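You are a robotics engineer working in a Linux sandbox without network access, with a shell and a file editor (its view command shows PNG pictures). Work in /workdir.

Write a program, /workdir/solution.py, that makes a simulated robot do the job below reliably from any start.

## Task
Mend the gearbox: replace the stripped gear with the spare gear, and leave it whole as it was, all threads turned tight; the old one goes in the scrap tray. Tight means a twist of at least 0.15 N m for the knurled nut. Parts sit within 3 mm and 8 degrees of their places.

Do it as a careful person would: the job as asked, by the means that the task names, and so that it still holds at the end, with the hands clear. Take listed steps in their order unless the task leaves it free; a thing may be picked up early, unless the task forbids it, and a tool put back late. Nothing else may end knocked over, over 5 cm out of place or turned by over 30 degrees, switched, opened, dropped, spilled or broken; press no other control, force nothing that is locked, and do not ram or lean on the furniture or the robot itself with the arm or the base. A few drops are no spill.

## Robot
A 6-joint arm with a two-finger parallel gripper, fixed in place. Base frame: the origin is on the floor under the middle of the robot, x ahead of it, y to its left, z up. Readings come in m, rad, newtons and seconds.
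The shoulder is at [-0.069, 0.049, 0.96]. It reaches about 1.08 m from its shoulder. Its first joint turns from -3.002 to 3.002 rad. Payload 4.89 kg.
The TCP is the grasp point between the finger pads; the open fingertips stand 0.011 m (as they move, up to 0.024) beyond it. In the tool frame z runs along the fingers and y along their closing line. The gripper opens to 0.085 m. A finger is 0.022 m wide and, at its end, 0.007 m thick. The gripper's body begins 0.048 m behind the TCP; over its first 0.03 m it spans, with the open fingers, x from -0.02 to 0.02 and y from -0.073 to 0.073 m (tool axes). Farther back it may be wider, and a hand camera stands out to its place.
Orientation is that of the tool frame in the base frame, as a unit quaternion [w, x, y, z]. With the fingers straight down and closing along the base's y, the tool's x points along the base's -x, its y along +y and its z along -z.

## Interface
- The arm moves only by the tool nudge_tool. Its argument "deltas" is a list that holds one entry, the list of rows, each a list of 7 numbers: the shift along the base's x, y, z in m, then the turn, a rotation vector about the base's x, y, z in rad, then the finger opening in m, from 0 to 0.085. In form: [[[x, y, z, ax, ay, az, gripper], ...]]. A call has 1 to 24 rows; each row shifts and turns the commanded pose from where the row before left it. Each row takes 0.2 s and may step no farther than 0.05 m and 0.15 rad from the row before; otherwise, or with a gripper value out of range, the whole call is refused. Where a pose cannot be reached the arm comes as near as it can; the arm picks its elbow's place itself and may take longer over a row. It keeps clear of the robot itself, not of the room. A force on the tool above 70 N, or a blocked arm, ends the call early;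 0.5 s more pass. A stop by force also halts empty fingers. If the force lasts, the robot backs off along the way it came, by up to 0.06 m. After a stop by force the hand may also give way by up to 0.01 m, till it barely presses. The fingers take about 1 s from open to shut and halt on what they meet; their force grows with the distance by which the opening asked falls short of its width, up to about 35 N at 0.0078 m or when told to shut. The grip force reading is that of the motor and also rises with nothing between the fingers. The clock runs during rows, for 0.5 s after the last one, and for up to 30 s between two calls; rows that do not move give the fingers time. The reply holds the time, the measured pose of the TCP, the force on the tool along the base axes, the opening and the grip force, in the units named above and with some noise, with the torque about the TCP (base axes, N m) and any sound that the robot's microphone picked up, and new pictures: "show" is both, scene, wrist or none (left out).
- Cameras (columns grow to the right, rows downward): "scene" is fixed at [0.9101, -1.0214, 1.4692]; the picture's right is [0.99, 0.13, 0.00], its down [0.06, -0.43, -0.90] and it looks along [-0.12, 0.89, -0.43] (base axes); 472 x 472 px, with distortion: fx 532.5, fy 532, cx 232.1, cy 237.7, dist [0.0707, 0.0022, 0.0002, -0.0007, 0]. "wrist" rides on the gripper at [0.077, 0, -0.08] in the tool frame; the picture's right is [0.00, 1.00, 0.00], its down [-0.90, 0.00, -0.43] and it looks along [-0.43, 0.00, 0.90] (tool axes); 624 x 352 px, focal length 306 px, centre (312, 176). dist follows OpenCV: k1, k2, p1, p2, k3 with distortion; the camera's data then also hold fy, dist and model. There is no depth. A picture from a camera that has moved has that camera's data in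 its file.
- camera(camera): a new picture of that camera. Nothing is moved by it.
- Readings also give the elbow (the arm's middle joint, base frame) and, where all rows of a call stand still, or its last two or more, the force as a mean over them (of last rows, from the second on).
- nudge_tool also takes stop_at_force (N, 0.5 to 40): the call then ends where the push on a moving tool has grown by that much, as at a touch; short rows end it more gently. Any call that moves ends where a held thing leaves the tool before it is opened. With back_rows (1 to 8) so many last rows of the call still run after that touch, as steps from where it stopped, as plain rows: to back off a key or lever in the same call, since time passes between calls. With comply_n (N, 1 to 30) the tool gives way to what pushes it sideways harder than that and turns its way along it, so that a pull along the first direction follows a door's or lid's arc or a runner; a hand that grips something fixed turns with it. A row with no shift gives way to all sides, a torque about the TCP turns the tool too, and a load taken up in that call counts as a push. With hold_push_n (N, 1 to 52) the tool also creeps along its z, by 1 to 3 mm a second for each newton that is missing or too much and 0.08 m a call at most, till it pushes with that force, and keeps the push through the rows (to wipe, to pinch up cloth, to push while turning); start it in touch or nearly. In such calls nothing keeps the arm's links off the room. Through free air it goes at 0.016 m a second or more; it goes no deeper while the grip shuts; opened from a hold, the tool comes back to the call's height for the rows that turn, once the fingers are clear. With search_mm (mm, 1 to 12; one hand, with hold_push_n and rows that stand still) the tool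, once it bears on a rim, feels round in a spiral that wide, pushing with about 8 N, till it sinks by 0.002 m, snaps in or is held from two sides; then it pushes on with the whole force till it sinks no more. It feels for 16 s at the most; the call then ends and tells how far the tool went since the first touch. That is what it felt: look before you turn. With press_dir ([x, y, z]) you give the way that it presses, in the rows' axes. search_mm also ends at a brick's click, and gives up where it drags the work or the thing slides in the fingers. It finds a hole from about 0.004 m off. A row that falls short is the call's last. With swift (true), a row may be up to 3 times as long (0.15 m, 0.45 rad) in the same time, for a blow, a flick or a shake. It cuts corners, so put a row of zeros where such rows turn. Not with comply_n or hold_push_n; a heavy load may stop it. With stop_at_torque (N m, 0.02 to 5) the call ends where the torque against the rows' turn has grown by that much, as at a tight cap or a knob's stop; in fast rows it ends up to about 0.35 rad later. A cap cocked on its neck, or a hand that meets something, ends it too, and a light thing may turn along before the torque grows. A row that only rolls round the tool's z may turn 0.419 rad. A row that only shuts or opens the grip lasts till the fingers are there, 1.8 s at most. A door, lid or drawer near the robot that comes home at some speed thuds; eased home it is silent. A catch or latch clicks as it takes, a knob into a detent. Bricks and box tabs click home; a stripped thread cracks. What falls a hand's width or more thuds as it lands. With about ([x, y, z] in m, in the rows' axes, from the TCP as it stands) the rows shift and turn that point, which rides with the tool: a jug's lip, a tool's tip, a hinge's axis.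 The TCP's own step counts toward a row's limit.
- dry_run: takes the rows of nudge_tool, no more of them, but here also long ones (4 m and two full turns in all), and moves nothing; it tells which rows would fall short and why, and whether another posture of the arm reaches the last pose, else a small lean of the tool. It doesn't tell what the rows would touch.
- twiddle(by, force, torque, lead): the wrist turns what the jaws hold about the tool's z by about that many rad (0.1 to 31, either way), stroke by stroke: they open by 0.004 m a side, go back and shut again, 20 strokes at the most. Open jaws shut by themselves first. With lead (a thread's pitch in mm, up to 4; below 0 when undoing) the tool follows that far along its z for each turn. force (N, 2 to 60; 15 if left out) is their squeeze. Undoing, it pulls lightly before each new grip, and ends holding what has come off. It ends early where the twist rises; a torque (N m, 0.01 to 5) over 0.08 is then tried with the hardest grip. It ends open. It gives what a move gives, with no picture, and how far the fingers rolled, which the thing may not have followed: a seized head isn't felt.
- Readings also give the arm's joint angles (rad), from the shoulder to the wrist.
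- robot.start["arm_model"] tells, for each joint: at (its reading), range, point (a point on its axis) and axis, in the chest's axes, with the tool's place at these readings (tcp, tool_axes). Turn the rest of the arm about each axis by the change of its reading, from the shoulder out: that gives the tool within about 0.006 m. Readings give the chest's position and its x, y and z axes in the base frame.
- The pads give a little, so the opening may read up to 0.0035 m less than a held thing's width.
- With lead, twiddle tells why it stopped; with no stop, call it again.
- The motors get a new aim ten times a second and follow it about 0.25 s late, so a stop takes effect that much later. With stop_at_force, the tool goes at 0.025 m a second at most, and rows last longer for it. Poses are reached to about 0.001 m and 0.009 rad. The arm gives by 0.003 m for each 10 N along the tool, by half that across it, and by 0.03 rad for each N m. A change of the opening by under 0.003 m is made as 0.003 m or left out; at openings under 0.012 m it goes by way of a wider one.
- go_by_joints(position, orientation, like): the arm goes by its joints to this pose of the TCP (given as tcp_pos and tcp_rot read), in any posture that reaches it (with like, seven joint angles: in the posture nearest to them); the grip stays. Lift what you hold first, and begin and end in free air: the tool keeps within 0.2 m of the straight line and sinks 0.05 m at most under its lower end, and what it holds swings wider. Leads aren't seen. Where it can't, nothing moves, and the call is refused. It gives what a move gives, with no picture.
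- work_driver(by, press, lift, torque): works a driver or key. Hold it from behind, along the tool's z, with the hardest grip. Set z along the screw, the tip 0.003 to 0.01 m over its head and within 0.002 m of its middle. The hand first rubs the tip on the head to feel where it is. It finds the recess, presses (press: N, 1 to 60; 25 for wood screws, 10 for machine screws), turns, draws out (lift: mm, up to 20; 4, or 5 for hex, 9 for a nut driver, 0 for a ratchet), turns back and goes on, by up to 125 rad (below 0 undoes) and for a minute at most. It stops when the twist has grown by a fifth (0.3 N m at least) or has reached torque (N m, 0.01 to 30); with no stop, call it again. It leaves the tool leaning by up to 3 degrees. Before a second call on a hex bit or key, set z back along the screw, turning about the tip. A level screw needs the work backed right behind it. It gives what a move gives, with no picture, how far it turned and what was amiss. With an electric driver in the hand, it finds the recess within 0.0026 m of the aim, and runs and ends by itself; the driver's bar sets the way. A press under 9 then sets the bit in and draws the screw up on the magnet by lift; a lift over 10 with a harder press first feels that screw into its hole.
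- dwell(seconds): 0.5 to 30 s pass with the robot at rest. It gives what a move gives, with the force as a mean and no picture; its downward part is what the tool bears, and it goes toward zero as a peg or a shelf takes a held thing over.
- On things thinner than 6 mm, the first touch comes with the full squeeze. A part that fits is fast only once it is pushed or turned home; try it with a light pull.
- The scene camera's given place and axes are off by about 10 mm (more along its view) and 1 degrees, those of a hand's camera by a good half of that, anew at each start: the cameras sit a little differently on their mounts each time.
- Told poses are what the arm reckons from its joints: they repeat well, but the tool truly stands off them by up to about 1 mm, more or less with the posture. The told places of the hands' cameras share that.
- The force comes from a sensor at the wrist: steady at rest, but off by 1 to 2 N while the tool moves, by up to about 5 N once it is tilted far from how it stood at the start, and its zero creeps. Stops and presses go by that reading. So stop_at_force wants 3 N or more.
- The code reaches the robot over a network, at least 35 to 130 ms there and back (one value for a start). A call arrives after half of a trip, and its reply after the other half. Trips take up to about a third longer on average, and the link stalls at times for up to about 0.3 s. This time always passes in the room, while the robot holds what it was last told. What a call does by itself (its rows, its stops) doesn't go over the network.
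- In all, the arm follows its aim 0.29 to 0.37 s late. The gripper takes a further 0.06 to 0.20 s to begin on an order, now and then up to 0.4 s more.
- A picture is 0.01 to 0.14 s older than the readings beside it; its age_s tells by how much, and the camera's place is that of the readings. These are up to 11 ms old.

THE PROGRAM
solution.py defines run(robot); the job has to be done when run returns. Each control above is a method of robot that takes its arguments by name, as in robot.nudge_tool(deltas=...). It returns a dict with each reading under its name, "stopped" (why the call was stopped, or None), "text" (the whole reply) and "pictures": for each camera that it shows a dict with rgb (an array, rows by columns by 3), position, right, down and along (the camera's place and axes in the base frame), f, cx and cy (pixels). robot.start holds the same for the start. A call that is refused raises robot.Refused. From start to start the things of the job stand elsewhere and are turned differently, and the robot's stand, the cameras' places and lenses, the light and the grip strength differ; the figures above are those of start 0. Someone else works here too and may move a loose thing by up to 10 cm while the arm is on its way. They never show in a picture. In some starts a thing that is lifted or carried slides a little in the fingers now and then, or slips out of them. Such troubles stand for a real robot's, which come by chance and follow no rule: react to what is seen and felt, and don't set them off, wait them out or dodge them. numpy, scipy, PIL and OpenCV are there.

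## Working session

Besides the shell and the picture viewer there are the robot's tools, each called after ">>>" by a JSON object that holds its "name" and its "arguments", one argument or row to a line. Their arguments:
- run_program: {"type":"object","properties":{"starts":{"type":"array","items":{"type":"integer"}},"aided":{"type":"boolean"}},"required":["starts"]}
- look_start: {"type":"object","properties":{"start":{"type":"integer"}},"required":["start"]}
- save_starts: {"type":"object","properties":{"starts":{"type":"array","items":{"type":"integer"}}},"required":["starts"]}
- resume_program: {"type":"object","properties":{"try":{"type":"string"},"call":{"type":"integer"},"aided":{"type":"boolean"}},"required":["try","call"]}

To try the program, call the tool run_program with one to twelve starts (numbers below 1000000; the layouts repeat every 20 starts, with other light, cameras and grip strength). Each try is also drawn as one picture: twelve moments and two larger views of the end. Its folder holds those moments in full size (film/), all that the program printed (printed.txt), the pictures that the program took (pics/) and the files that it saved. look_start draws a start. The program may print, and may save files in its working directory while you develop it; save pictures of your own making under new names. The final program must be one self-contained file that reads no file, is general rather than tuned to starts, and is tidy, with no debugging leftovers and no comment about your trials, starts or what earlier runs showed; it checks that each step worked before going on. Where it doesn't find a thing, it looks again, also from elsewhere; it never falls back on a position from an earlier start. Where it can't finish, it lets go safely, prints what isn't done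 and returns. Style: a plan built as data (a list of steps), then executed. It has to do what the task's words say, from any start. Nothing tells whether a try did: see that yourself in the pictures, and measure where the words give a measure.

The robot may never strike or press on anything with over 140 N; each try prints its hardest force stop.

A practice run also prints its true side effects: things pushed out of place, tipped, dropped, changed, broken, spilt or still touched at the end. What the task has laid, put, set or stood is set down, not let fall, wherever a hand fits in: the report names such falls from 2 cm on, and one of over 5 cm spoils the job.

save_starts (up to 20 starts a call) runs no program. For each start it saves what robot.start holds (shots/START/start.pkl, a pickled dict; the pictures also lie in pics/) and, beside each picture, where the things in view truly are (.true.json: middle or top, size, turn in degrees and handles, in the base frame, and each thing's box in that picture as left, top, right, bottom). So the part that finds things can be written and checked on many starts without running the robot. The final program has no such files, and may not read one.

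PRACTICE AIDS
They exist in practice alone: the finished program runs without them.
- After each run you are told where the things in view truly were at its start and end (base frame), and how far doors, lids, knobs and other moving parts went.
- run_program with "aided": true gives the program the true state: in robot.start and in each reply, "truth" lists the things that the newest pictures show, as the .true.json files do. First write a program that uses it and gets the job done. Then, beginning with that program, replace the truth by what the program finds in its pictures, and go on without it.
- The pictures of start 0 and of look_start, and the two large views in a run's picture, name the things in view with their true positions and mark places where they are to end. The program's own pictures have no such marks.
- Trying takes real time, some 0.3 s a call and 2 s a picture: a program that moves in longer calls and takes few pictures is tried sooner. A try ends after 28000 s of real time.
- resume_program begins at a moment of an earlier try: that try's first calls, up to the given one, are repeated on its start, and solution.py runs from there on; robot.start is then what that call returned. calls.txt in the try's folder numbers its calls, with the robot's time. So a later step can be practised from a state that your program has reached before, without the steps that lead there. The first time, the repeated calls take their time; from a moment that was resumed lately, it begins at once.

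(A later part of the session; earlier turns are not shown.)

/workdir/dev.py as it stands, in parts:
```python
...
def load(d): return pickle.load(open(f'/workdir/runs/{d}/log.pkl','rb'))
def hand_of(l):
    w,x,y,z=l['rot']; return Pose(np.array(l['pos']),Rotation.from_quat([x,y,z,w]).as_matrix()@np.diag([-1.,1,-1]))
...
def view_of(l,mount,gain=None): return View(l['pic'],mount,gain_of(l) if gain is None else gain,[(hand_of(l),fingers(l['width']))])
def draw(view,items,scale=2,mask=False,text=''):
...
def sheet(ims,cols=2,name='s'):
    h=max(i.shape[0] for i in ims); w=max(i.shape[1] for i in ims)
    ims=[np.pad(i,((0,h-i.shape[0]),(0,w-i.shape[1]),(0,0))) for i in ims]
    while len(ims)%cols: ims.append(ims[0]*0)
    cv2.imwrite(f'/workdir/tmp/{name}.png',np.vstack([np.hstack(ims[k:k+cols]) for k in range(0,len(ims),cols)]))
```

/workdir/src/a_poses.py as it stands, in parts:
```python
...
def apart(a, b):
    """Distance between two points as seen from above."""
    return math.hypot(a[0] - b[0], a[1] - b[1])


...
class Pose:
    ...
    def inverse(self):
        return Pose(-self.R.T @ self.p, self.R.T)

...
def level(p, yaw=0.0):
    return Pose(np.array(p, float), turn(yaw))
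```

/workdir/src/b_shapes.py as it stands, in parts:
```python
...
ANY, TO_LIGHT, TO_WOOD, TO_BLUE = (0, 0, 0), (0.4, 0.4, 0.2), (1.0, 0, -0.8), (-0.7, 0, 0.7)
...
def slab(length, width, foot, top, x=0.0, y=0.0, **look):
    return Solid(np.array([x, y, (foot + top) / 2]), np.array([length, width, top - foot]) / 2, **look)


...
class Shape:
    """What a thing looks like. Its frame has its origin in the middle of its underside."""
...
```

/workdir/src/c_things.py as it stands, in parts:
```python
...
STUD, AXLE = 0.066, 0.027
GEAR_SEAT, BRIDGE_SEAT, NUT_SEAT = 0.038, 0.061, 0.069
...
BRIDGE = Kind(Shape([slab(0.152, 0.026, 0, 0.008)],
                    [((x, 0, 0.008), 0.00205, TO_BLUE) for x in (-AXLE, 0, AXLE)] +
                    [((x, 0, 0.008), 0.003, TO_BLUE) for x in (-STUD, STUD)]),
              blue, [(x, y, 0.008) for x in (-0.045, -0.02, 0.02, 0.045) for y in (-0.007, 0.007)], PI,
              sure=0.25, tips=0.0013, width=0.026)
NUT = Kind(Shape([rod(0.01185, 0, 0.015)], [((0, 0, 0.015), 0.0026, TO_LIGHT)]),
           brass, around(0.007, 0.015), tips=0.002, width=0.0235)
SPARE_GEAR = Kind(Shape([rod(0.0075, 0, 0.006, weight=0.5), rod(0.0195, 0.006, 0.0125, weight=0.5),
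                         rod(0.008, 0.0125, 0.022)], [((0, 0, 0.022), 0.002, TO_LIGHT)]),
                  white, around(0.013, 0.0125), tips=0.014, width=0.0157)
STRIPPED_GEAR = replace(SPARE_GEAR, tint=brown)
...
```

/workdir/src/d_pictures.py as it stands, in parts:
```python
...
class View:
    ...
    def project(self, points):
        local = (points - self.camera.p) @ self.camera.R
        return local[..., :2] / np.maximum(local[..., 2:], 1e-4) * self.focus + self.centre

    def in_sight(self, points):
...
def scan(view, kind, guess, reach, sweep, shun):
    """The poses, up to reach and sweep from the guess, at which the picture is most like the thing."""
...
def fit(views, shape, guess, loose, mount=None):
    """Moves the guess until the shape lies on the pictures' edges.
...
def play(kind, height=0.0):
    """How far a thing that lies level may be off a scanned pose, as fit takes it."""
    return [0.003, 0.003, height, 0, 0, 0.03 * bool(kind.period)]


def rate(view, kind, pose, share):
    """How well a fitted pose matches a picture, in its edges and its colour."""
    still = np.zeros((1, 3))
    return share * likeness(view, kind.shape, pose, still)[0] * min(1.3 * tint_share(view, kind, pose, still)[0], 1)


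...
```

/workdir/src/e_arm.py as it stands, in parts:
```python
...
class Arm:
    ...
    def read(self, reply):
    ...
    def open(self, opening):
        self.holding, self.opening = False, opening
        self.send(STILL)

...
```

View /workdir/tmp/s.png

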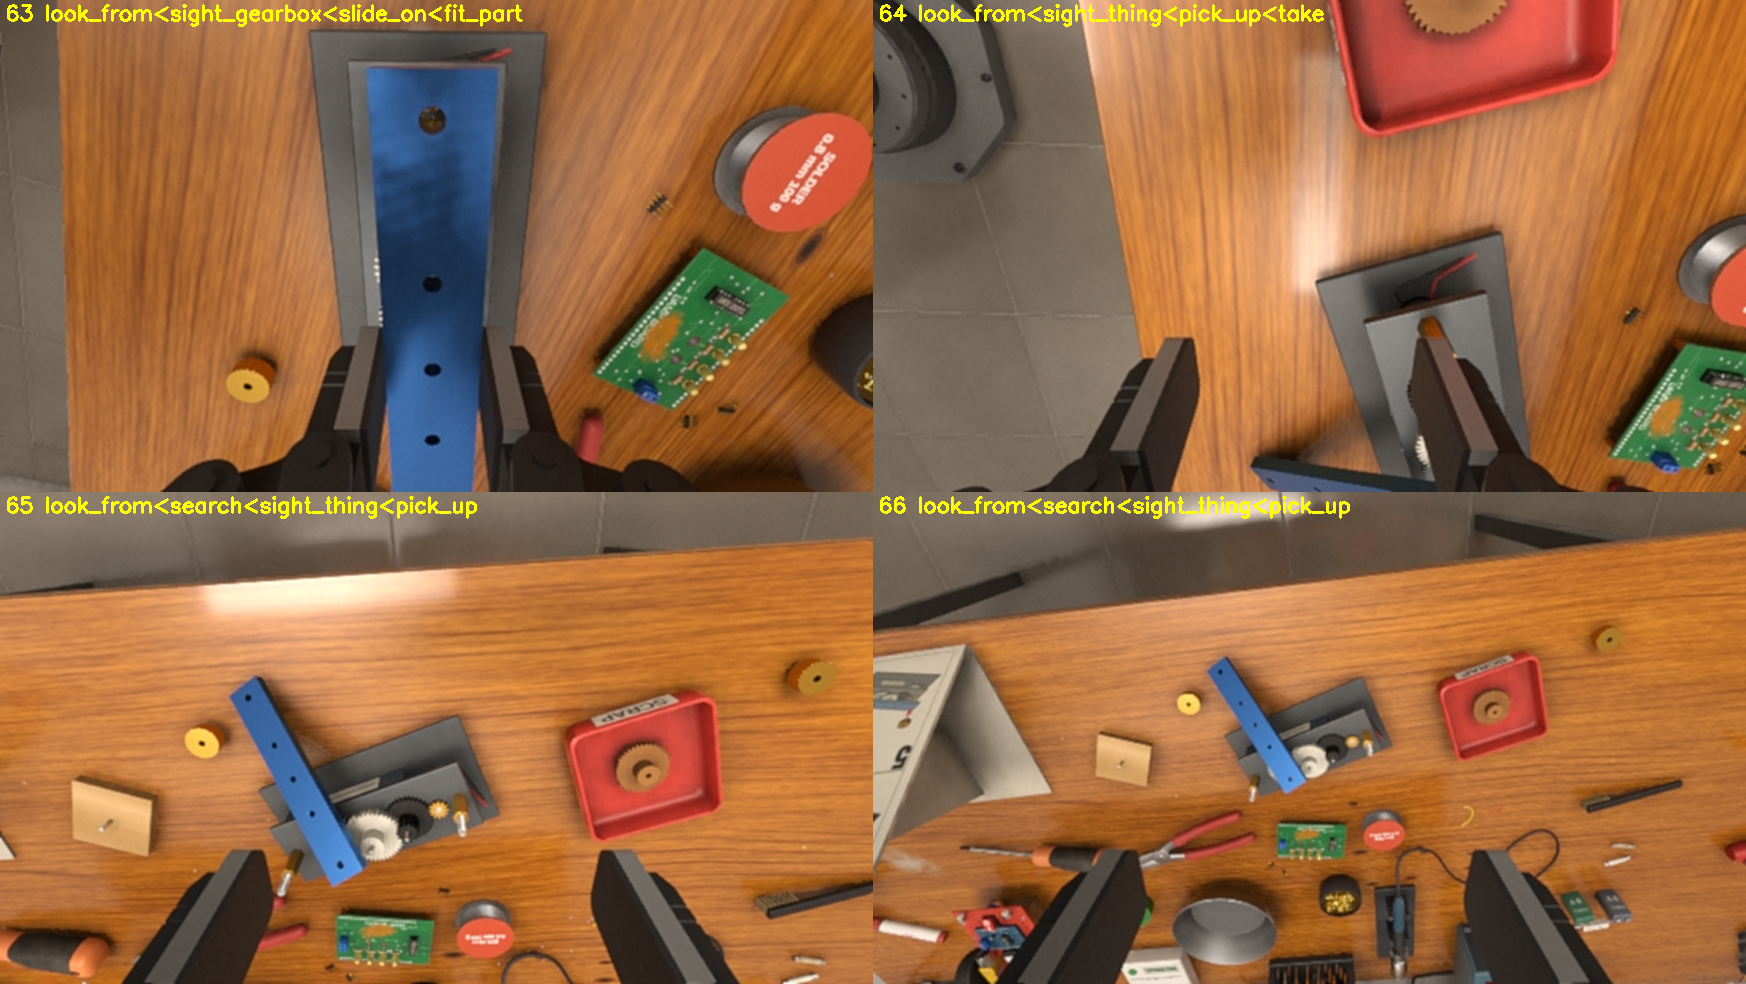

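```bash
cd /workdir && python - <<'E'
import pickle,numpy as np
for s in (0,3,11):
    S=pickle.load(open(f'shots/{s}/start.pkl','rb'))
    print(s,S['arm_model'] if s==0 else '',S['chest position'],S['tcp_pos'],S['joint angles'],S['elbow'])
print(S.keys())
E
head -n 12 runs/015_start40/calls.txt; grep -n -E "STEP" runs/015_start4[03]/dev.txt; cat shots/0/pics/*wrist*.true.json | head -c 1500
```

```text
0 {'at': [1.2062, 0.11275, 0.0, 1.72159, 1.83417, 1.5708, 1.2062], 'range': [[-2.96706, 2.96706], [-1.65806, 1.95477], [0.0, 0.0], [0.03491, 2.86234], [-1.15192, 4.76475], [-2.96706, 2.96706], [-3.05433, 3.05433]], 'point': [[0.06, 0.0, 0.0], [-0.0689, 0.0492, 0.0], [-0.0689, 0.0492, 0.0], [0.0705, 0.0471, 0.4223], [0.2055, 0.4007, 0.3202], [0.0868, 0.446, 0.3202], [0.1225, 0.5394, 0.2202]], 'axis': [[0.0, 0.0, 1.0], [-0.9343, 0.3566, 0.0], [0.0, 0.0, 0.0], [-0.9343, 0.3566, 0.0], [0.9343, -0.3566, 0.0], [-0.3566, -0.9343, 0.0002], [-0.0001, -0.0001, -1.0]], 'slides': [False, False, False, False, False, False, False], 'tcp': [0.1225, 0.5394, 0.0781], 'tool_axes': [[-1.0, 0.0001, 0.0001], [0.0001, 1.0, -0.0001], [-0.0001, -0.0001, -1.0]]} [-0.0, -0.0002, 0.9601] [0.1225, 0.5394, 1.038] [1.206, 0.113, 0.0, 1.721, 1.834, 1.571, 1.206] [0.0701, 0.047, 1.3818]
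3  [-0.0002, -0.0001, 0.96] [0.56, 0.0201, 1.0715] [-0.23, -0.007, 0.0, 1.761, 1.754, 1.571, -0.229] [0.0589, 0.0078, 1.385]
11  [-0.0, -0.0, 0.96] [0.5572, -0.0589, 1.0628] [-0.389, -0.003, 0.0, 1.78, 1.777, 1.571, -0.387] [0.062, 0.0073, 1.385]
dict_keys(['stopped', 'text', 'time_s', 'tcp_pos', 'tcp_rot', 'force', 'ft_torque', 'width', 'grip_force', 'joint angles', 'elbow', 'chest position', 'chest axes', 'pictures', 'arm_model'])
1 0.1 s dry_run
2 3.0 s nudge_tool
3 4.0 s nudge_tool
4 9.5 s dry_run
5 11.5 s nudge_tool
6 12.5 s nudge_tool
7 13.9 s dry_run
8 15.1 s nudge_tool
9 16.1 s nudge_tool
10 17.7 s dry_run
11 20.9 s nudge_tool
12 21.8 s nudge_tool
runs/015_start40/dev.txt:2:[0.0] STEP find the gearbox, the spare gear and the scrap tray
runs/015_start40/dev.txt:63:[50.9] STEP unscrew the first nut
runs/015_start40/dev.txt:143:[192.4] STEP unscrew the second nut
runs/015_start40/dev.txt:196:[305.4] STEP lift off the bridge
runs/015_start40/dev.txt:216:[334.5] STEP put the stripped gear in the scrap tray
runs/015_start40/dev.txt:240:[365.1] STEP put the spare gear on the axle
runs/015_start40/dev.txt:282:[406.8] STEP put the bridge back
runs/015_start40/dev.txt:323:[447.0] STEP screw the first nut tight
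runs/015_start40/dev.txt:405:[564.6] STEP screw the second nut tight
runs/015_start40/dev.txt:503:[696.0] STEP take the hand away
runs/015_start43/dev.txt:2:[0.0] STEP find the gearbox, the spare gear and the scrap tray
runs/015_start43/dev.txt:64:[48.2] STEP unscrew the first nut
runs/015_start43/dev.txt:116:[157.4] STEP unscrew the second nut
runs/015_start43/dev.txt:177:[272.2] STEP lift off the bridge
runs/015_start43/dev.txt:197:[300.8] STEP put the stripped gear in the scrap tray
runs/015_start43/dev.txt:221:[332.7] STEP put the spare gear on the axle
runs/015_start43/dev.txt:265:[376.3] STEP put the bridge back
runs/015_start43/dev.txt:328:[475.8] STEP screw the first nut tight
runs/015_start43/dev.txt:417:[601.7] STEP screw the second nut tight
runs/015_start43/dev.txt:495:[720.0] STEP take the hand away
{"time_s": 0.0, "things": [{"name": "gearbox", "centre": [0.732, 0.442, 0.789], "size": [0.17, 0.096, 0.078], "yaw": -66.0, "tilt": 0, "foot_top_z": [0.75, 0.828]}, {"name": "metal gear", "centre": [0.743, 0.417, 0.798], "size": [0.039, 0.039, 0.021], "yaw": -66.0, "tilt": 0, "foot_top_z": [0.788, 0.809]}, {"name": "spare gear", "centre": [0.918, 0.318, 0.771], "size": [0.039, 0.039, 0.022], "yaw": -64.0, "tilt": 0, "foot_top_z": [0.76, 0.782]}, {"name": "gearbox bridge", "centre": [0.732, 0.442, 0.815], "size": [0.152, 0.026, 0.008], "yaw": -66.0, "tilt": 0, "foot_top_z": [0.811, 0.819]}, {"name": "knurled nut", "centre": [0.705, 0.502, 0.826], "size": [0.024, 0.024, 0.015], "yaw": -66.0, "tilt": 0, "foot_top_z": [0.819, 0.834]}, {"name": "knurled nut", "centre": [0.759, 0.382, 0.826], "size": [0.024, 0.024, 0.015], "yaw": -66.0, "tilt": 0, "foot_top_z": [0.819, 0.834]}, {"name": "stripped gear", "centre": [0.732, 0.442, 0.799], "size": [0.039, 0.039, 0.022], "yaw":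 -66.0, "tilt": 0, "foot_top_z": [0.788, 0.81]}, {"name": "scrap", "top": [0.642, 0.642, 0.754], "size": [0.094, 0.094], "yaw": -24.0}]}
```

```bash
cd /workdir && cat > t14.py <<'E'
exec(open('dev.py').read())
import copy
B2=replace(BRIDGE,shape=Shape([slab(0.152,0.026,0,0.008,colour=TO_WOOD)],BRIDGE.shape.bores))
for d in ('015_start40','015_start43','015_start55'):
    L=load(d)
    for i,l in enumerate(L):
        if l['held']=='bridge':
            v=view_of(l,l['mount'],l['gain']); h=hand_of(l); g=Pose(*l['grip']); g=Pose(g.p*[0,0,1],np.eye(3))
            out=[]
            for K in (BRIDGE,B2):
                best=None
                for r in scan(v,K,h@g,0.006,0.05,()):
                    p,s=fit([v],K.shape,r,play(K)); m=rate(v,K,p,s)
                    if best is None or m>best[0]: best=(m,s,p)
                if best:
                    q=h.inverse()@best[2]; out.append(f'{best[0]:.2f}({best[1]:.2f}) {q.p[:2]*1000} {q.yaw*1000:.0f}')
            p,s=fit([v],B2.shape,best[2],[.003,.003,.003,0,.05,.03]); q=h.inverse()@p
            print(d[-2:],i,round(l['pos'][2],3),' | '.join(out),'| free',q.p*1000,round(q.tilt,3))
E
python t14.py
```

```text
40 30 0.875 0.46(0.72) [-0.64  0.28] -3 | 0.53(0.82) [-0.77  0.32] -0 | free [  0.14   0.37 -26.23] 0.014
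40 31 0.875 0.40(0.69) [-0.86  0.04] -6 | 0.45(0.76) [-1.09  0.03] -3 | free [  0.08   0.14 -26.67] 0.012
43 26 0.875 0.56(0.89) [ 0.26 -0.22] 2 | 0.56(0.91) [ 0.24 -0.22] 3 | free [  0.29  -0.22 -24.82] 0.001
43 27 0.875 0.48(0.82) [ 0.16 -0.48] 4 | 0.52(0.89) [ 0.01 -0.48] 3 | free [  0.19  -0.48 -25.18] 0.004
43 28 0.969 0.58(0.90) [ 1.17 -0.65] 2 | 0.54(0.85) [ 1.2  -0.61] 2 | free [  1.17  -0.61 -24.65] 0.005
43 29 1.111 0.54(0.82) [ 1.06 -0.62] 2 | 0.56(0.88) [ 1.17 -0.59] 3 | free [  1.15  -0.59 -24.78] 0.004
43 30 1.11 0.57(0.86) [ 0.83 -0.68] 4 | 0.57(0.88) [ 0.88 -0.67] 3 | free [  0.68  -0.68 -24.57] 0.001
43 31 0.875 0.51(0.84) [ 0.71 -0.45] 1 | 0.51(0.84) [ 0.69 -0.52] 3 | free [  0.75  -0.52 -24.78] 0.005
55 28 0.874 0.59(0.87) [-0.35  1.  ] 0 | 0.52(0.79) [-0.52  0.97] -1 | free [  0.13   0.98 -25.65] 0.004
55 29 0.874 0.58(0.88) [-0.03  0.88] -4 | 0.48(0.74) [0.16 0.88] -3 | free [  0.49   0.9  -25.55] 0.008
55 30 0.969 0.68(0.93) [0.34 0.13] -1 | 0.65(0.91) [0.52 0.15] -1 | free [  0.57   0.13 -25.01] 0.002
55 31 1.109 0.55(0.80) [ 0.68 -0.05] -1 | 0.53(0.79) [ 0.79 -0.03] -1 | free [  0.85  -0.05 -25.22] 0.001
55 32 1.109 0.59(0.81) [ 0.67 -0.37] 0 | 0.59(0.84) [ 0.76 -0.35] 1 | free [  0.85  -0.34 -25.13] 0.004
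55 33 0.873 0.59(0.90) [-0.35  0.91] -2 | 0.52(0.80) [-0.12  0.92] -2 | free [  0.09   0.91 -25.23] 0.005
55 34 0.97 0.66(0.93) [ 0.55 -0.05] -1 | 0.62(0.90) [ 0.73 -0.06] -1 | free [  0.81  -0.04 -25.08] 0.0
55 35 1.109 0.56(0.82) [ 0.52 -0.02] 1 | 0.56(0.84) [ 0.62 -0.  ] 1 | free [  0.7   -0.01 -25.16] 0.001
55 36 1.109 0.59(0.82) [ 0.63 -0.27] -0 | 0.62(0.87) [ 0.68 -0.23] -0 | free [  0.76  -0.24 -25.14] 0.005
55 37 0.874 0.58(0.87) [-0.11  0.69] -1 | 0.54(0.83) [-0.07  0.72] 0 | free [  0.22   0.72 -25.32] 0.003
55 38 0.969 0.63(0.89) [0.42 0.42] -0 | 0.61(0.88) [0.51 0.43] 0 | free [  0.68   0.43 -25.28] 0.0
55 39 1.109 0.52(0.77) [ 0.69 -0.05] 2 | 0.51(0.77) [ 0.7  -0.02] 2 | free [  0.91  -0.02 -25.41] 0.002
55 40 1.109 0.14(0.34) [-2.26 -0.2 ] 8 | 0.14(0.33) [-1.97 -0.07] 8 | free [  0.45  -0.3  -27.95] 0.01
55 43 0.875 0.59(0.88) [0.45 0.99] 3 | 0.49(0.78) [0.23 0.95] 4 | free [  1.01   0.96 -25.95] 0.01
55 44 0.874 0.50(0.76) [0.51 1.1 ] -0 | 0.50(0.77) [0.22 1.16] 1 | free [  1.01   1.13 -25.97] 0.015
55 45 0.969 0.54(0.80) [0.67 0.01] 1 | 0.55(0.82) [0.65 0.03] 2 | free [  1.25   0.03 -25.61] 0.0
55 46 1.109 0.60(0.87) [ 1.44 -0.1 ] 1 | 0.60(0.89) [ 1.47 -0.09] 1 | free [  1.52  -0.09 -25.27] 0.003
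55 47 1.109 0.56(0.80) [ 1.16 -0.18] 1 | 0.60(0.85) [ 1.32 -0.15] 2 | free [  1.36  -0.15 -25.35] 0.003
55 48 0.874 0.56(0.85) [0.15 1.22] 1 | 0.51(0.78) [0.22 1.24] 1 | free [  1.03   1.23 -26.03] 0.013
55 49 0.969 0.63(0.89) [1.35 0.01] -0 | 0.63(0.91) [1.44 0.02] -1 | free [  1.56   0.02 -25.38] 0.001
55 50 1.109 0.57(0.84) [1.63 0.26] 1 | 0.58(0.87) [1.71 0.27] 1 | free [  1.74   0.27 -25.33] 0.001
55 51 1.109 0.57(0.80) [ 1.25 -0.35] 1 | 0.63(0.89) [ 1.38 -0.32] 2 | free [  1.38  -0.32 -25.17] 0.004
55 52 0.874 0.55(0.82) [0.52 0.86] 1 | 0.49(0.76) [0.33 0.89] 2 | free [  1.03   0.91 -25.82] 0.011
55 53 0.969 0.63(0.90) [ 1.52 -0.09] 2 | 0.61(0.90) [ 1.63 -0.07] 2 | free [  1.72  -0.06 -25.23] 0.003
55 54 1.109 0.58(0.84) [1.32 0.09] 1 | 0.60(0.89) [1.44 0.13] 1 | free [  1.48   0.13 -25.29] 0.001
55 55 1.109 0.56(0.80) [ 1.44 -0.07] 1 | 0.58(0.84) [ 1.61 -0.03] 2 | free [  1.67  -0.03 -25.41] 0.002
55 58 0.874 0.58(0.86) [0.41 0.71] 1 | 0.57(0.85) [0.34 0.67] 1 | free [  0.86   0.69 -25.11] 0.007
55 59 0.874 0.54(0.82) [-0.03  1.1 ] -1 | 0.53(0.80) [0.03 1.11] 0 | free [  0.82   1.1  -25.38] 0.008
55 60 0.969 0.63(0.90) [1.17 0.18] 0 | 0.62(0.90) [1.3  0.21] 1 | free [  1.4    0.21 -24.81] 0.004
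55 61 1.109 0.51(0.77) [1.29 0.01] 1 | 0.53(0.82) [1.12 0.01] 1 | free [  1.63   0.01 -25.28] 0.004
55 62 1.109 0.56(0.78) [ 1.18 -0.19] -0 | 0.60(0.86) [ 1.23 -0.16] 0 | free [  1.44  -0.16 -24.92] 0.001
55 63 0.874 0.58(0.87) [0.38 0.78] -1 | 0.53(0.81) [0.43 0.78] -0 | free [  0.89   0.79 -25.19] 0.012
```

```bash
cd /workdir && cat > t14.py <<'E'
exec(open('dev.py').read())
L=load('015_start55')
for i in (28,29,30,31,32,33,34,36,37,38):
    l=L[i]; v=view_of(l,np.zeros(6),l['gain']); h=hand_of(l); c=h.inverse()@v.told
    g=v.rgb[:,:,2]-v.rgb[:,:,0]
    row=g[150]; xs=np.where(row[250:380]>(row[300:320].mean()+min(row[250],row[375]))/2)[0]+250
    print(i,l['rot'],c.p*1000,Rotation.from_matrix(c.R).as_euler('xyz')*1000,xs.min(),xs.max(),l['width'])
E
python t14.py
```

```text
28 [0.001, 0.224, 0.975, -0.005] [-76.84   1.17  79.44] [2696.65    0.41 1570.18] 253 349 0.0261
29 [0.0, 0.228, 0.974, -0.006] [-76.65   0.84  79.43] [2695.21   -2.46 1569.6 ] 268 350 0.0261
30 [0.0, -0.326, 0.945, 0.004] [-76.11   0.3   79.9 ] [2697.49    0.95 1571.44] 267 350 0.0261
31 [0.046, -0.33, 0.943, 0.014] [-76.01  -0.    79.46] [2695.47   -0.88 1570.83] 268 351 0.0261
32 [0.043, -0.486, 0.872, 0.024] [-75.99  -0.23  79.57] [2695.53    0.54 1571.88] 267 349 0.0261
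33 [0.0, 0.225, 0.974, -0.005] [-77.04   1.04  79.79] [2695.49   -0.35 1570.12] 268 350 0.0261
34 [0.001, -0.327, 0.945, 0.003] [-76.     0.1   79.69] [2696.27    0.32 1570.69] 267 350 0.0261
36 [0.044, -0.489, 0.871, 0.025] [-75.95   0.    79.58] [2696.51    0.82 1570.71] 267 349 0.0261
37 [0.002, 0.226, 0.974, -0.005] [-76.74   0.74  79.78] [2697.01   -0.29 1571.84] 268 350 0.0261
38 [-0.003, -0.326, 0.945, 0.0] [-76.14   0.5   79.47] [2695.87   -0.15 1571.16] 267 349 0.0261
```

```bash
cd /workdir && cat > t14.py <<'E'
exec(open('dev.py').read())
ims=[]
for d in ('015_start40','015_start43','015_start55'):
    L=load(d)
    for i,l in enumerate(L):
        if l['held'] and l['held']!='bridge':
            K=NUT if 'nut' in l['held'] else SPARE_GEAR if 'spare' in l['held'] else STRIPPED_GEAR
            v=view_of(l,l['mount'],l['gain']); h=hand_of(l); g=Pose(*l['grip'])
            best=None
            for r in scan(v,K,h@g,0.006,0,()):
                p,s=fit([v],K.shape,r,play(K)); m=rate(v,K,p,s)
                if best is None or m>best[0]: best=(m,s,p)
            q=h.inverse()@best[2]
            p,s=fit([v],K.shape,best[2],[.003,.003,.003,0,0,0]); q2=h.inverse()@p
            print(d[-2:],i,l['held'],f'{best[0]:.2f}({best[1]:.2f})',q.p*1000,'| free',q2.p*1000,round(s,2))
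            im=draw(v,[(K.shape,best[2])],4); c=(v.project(best[2]([0,0,0.01]))*4).astype(int); ims.append(im[c[1]-300:c[1]+200,c[0]-280:c[0]+280])
sheet(ims[:12:1],4)
E
python t14.py
```

```text
40 21 stripped gear 0.18(0.69) [  0.08  -0.21 -36.77] | free [ -0.48  -0.21 -36.04] 0.65
40 25 spare gear 0.12(0.71) [  0.25   0.23 -37.64] | free [ -0.31   0.2  -36.88] 0.7
40 26 spare gear 0.07(0.69) [ -0.02   0.46 -37.64] | free [ -0.71   0.45 -36.71] 0.69
40 35 first nut 0.33(0.75) [ -0.43  -0.61 -24.95] | free [  0.35  -0.57 -25.87] 0.79
40 36 first nut 0.35(0.74) [  1.83  -0.38 -24.96] | free [  1.21  -0.35 -24.23] 0.77
40 40 second nut 0.36(0.74) [  0.62  -0.32 -25.34] | free [  0.58  -0.35 -25.3 ] 0.73
40 41 second nut 0.35(0.77) [  0.36  -0.52 -25.34] | free [  0.41  -0.52 -25.41] 0.77
43 17 stripped gear 0.16(0.68) [  0.36  -0.67 -37.09] | free [  0.12  -0.68 -36.81] 0.66
43 21 spare gear 0.02(0.34) [  5.12  -0.17 -37.84] | free [  8.21  -0.19 -41.29] 0.38
43 22 spare gear 0.01(0.28) [ -7.45  -1.52 -37.81] | free [ -5.13  -0.96 -41.01] 0.41
43 35 first nut 0.35(0.78) [ -0.42  -0.53 -25.85] | free [ -0.61  -0.54 -25.64] 0.77
43 36 first nut 0.36(0.83) [  0.03  -0.26 -25.85] | free [ -0.28  -0.28 -25.5 ] 0.8
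43 40 second nut 0.36(0.80) [ -0.13  -0.21 -26.05] | free [  0.62  -0.15 -26.89] 0.8
43 41 second nut 0.35(0.80) [  0.12  -0.49 -26.05] | free [  0.86  -0.43 -26.89] 0.81
55 17 stripped gear 0.20(0.71) [  1.27  -0.28 -37.7 ] | free [  1.27  -0.27 -37.7 ] 0.69
55 23 spare gear 0.09(0.63) [ -3.04   1.08 -38.42] | free [ -3.59   1.06 -37.77] 0.57
55 24 spare gear 0.10(0.63) [ -2.81   0.83 -38.43] | free [ -4.66   0.74 -36.24] 0.66
```

View /workdir/tmp/s.png

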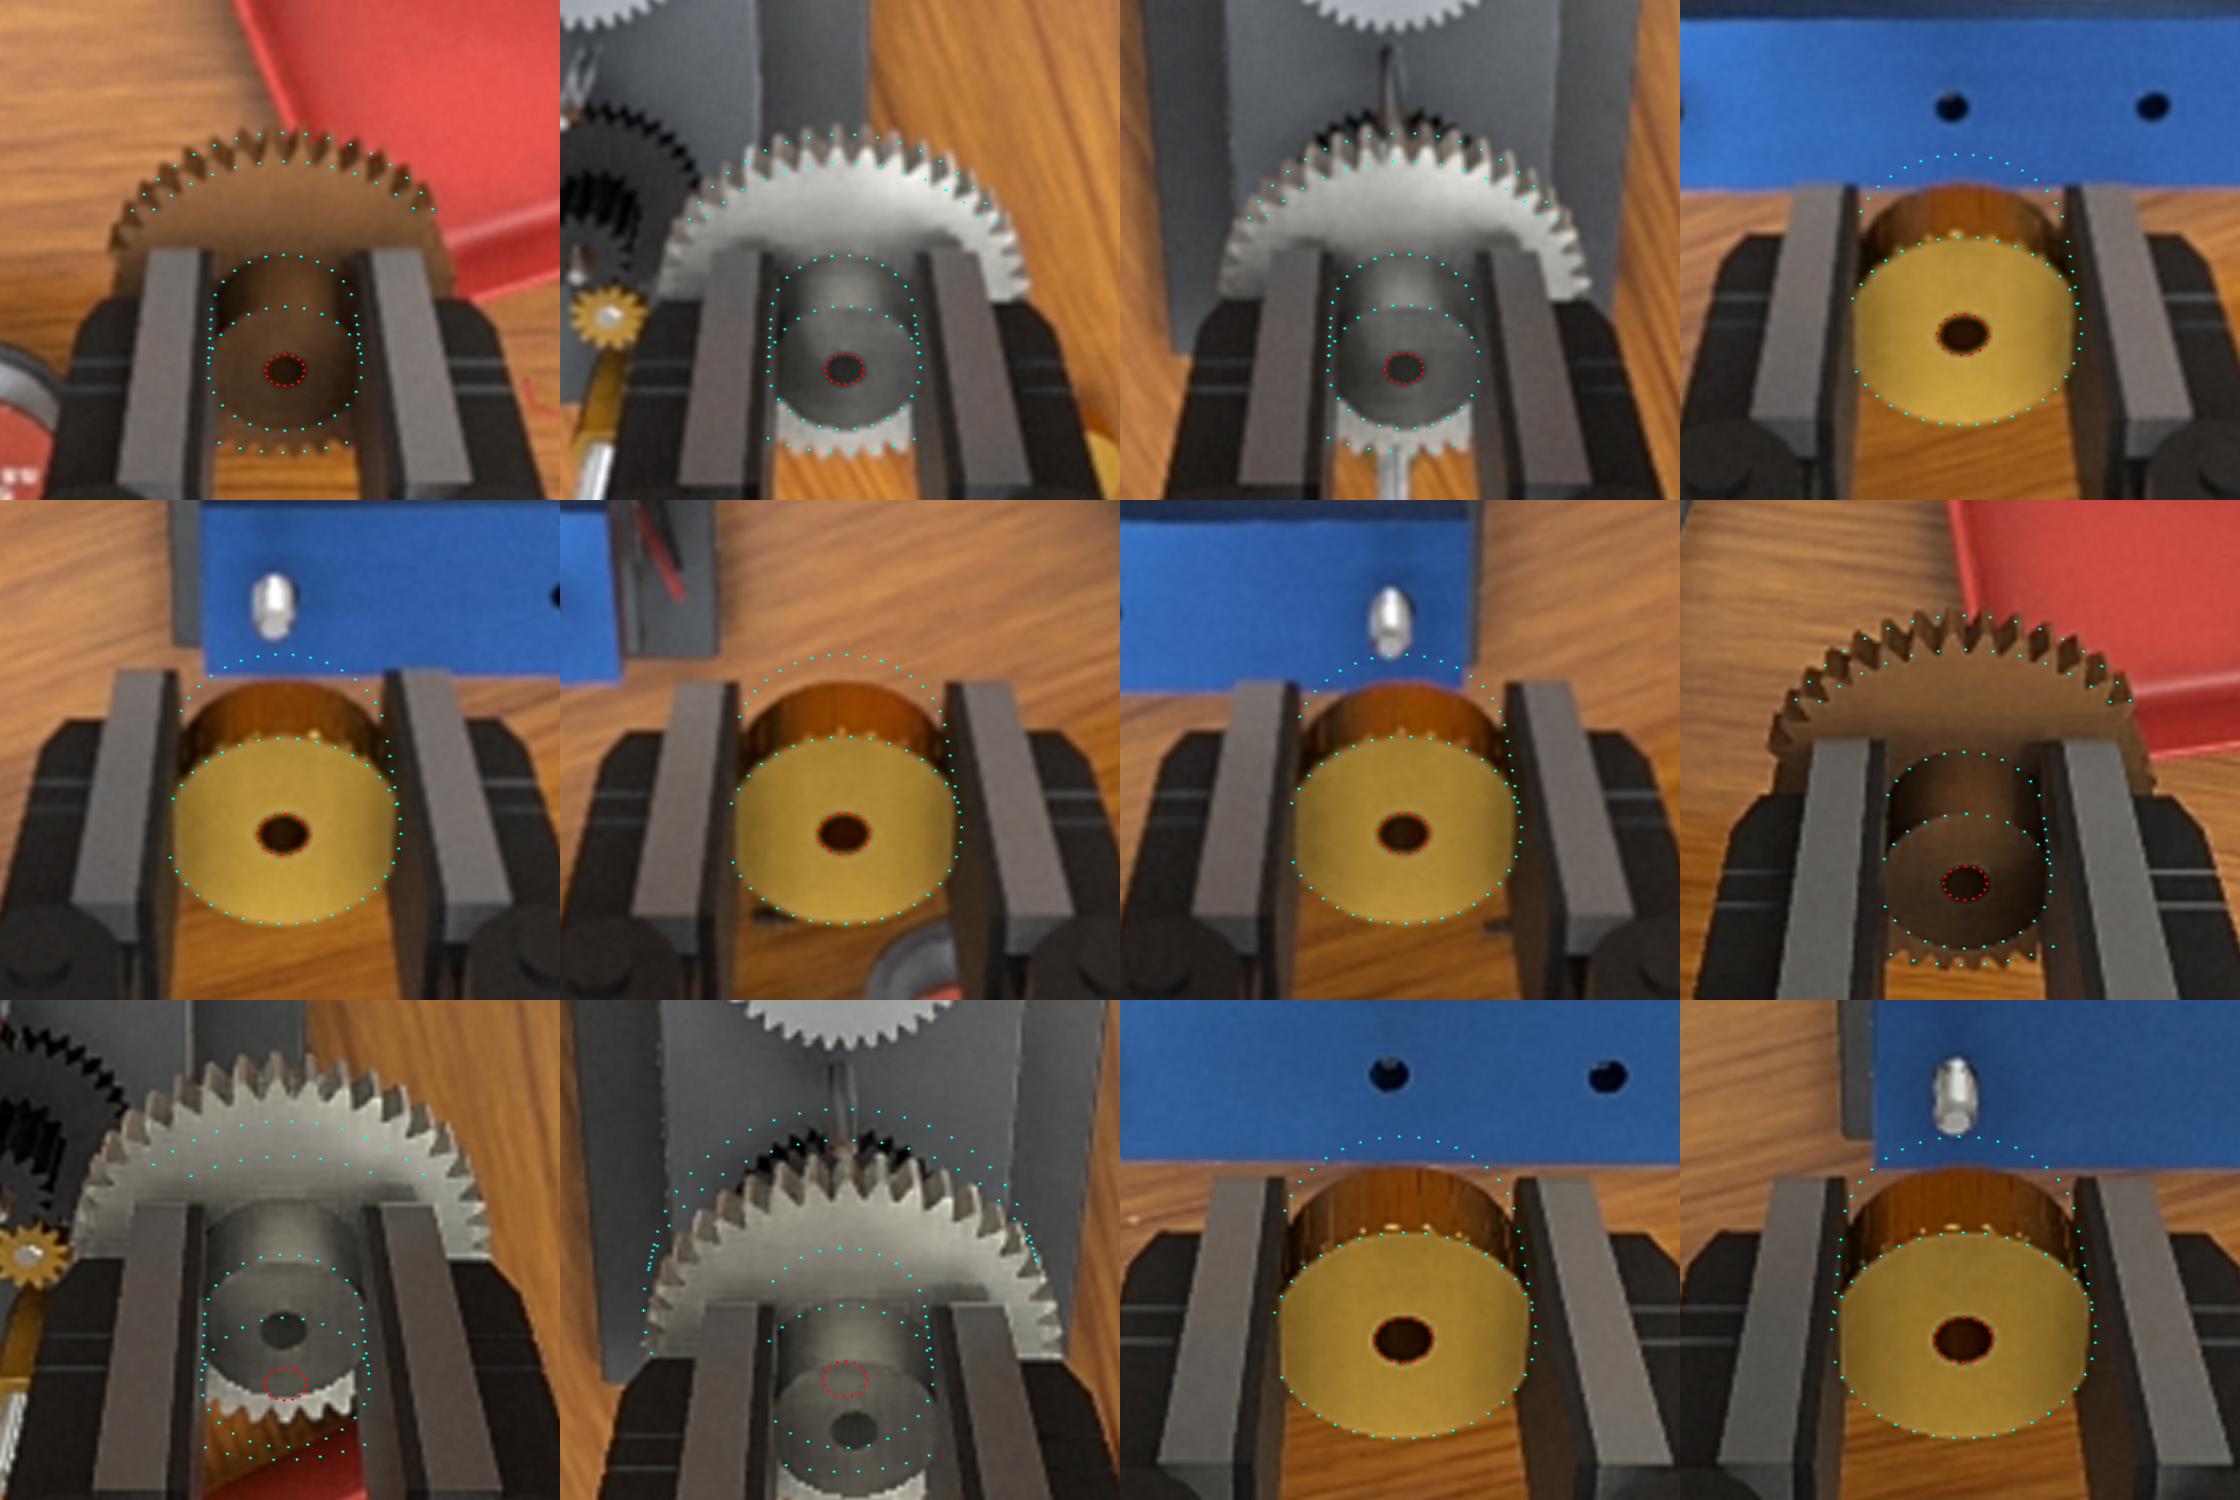

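```bash
cd /workdir && cat > t14.py <<'E'
exec(open('dev.py').read())
ims=[]
for d in ('015_start40','015_start43','015_start55','015_start51'):
    L=load(d); l=L[-1] if d[-2:] in('40','43') else L[9]
    G=Pose(*L[9]['gearbox'])
    for i in (3,4,6):
        l=L[i]; v=view_of(l,L[9]['mount'],l['gain'])
        best=max((STUD,-STUD),key=lambda x:(v.in_sight(G([[x,0,0.076]]))[0])*apart(G([x,0,0]),v.camera.p))
        P=G@level([best,0,NUT_SEAT]); im=draw(v,[(NUT.shape,P)],4); c=(v.project(P([0,0,0.005]))*4).astype(int)
        im=np.pad(im,((300,300),(300,300),(0,0))); ims.append(im[c[1]+100:c[1]+500,c[0]+100:c[0]+500])
sheet(ims,6)
a=cv2.imread('shots/0/pics/'+[f for f in os.listdir('shots/0/pics') if 'scene' in f and f.endswith('png')][0])
import json; T=json.load(open(glob.glob('shots/0/pics/*scene*.true.json')[0]))
b=[t for t in T['things'] if t['name']=='gearbox'][0]; print(b)
x0,y0,x1,y1=[int(x) for x in b[[k for k in b if 'box' in k][0]]]
cv2.imwrite('tmp/s2.png',cv2.resize(a[y0-25:y1+15,x0-70:x1+70],None,fx=8,fy=8,interpolation=cv2.INTER_CUBIC))
E
python t14.py
```

```text
{'name': 'gearbox', 'centre': [0.732, 0.442, 0.789], 'size': [0.17, 0.096, 0.078], 'yaw': -66.0, 'tilt': 0, 'foot_top_z': [0.75, 0.828], 'box': [215, 223, 260, 258]}
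```

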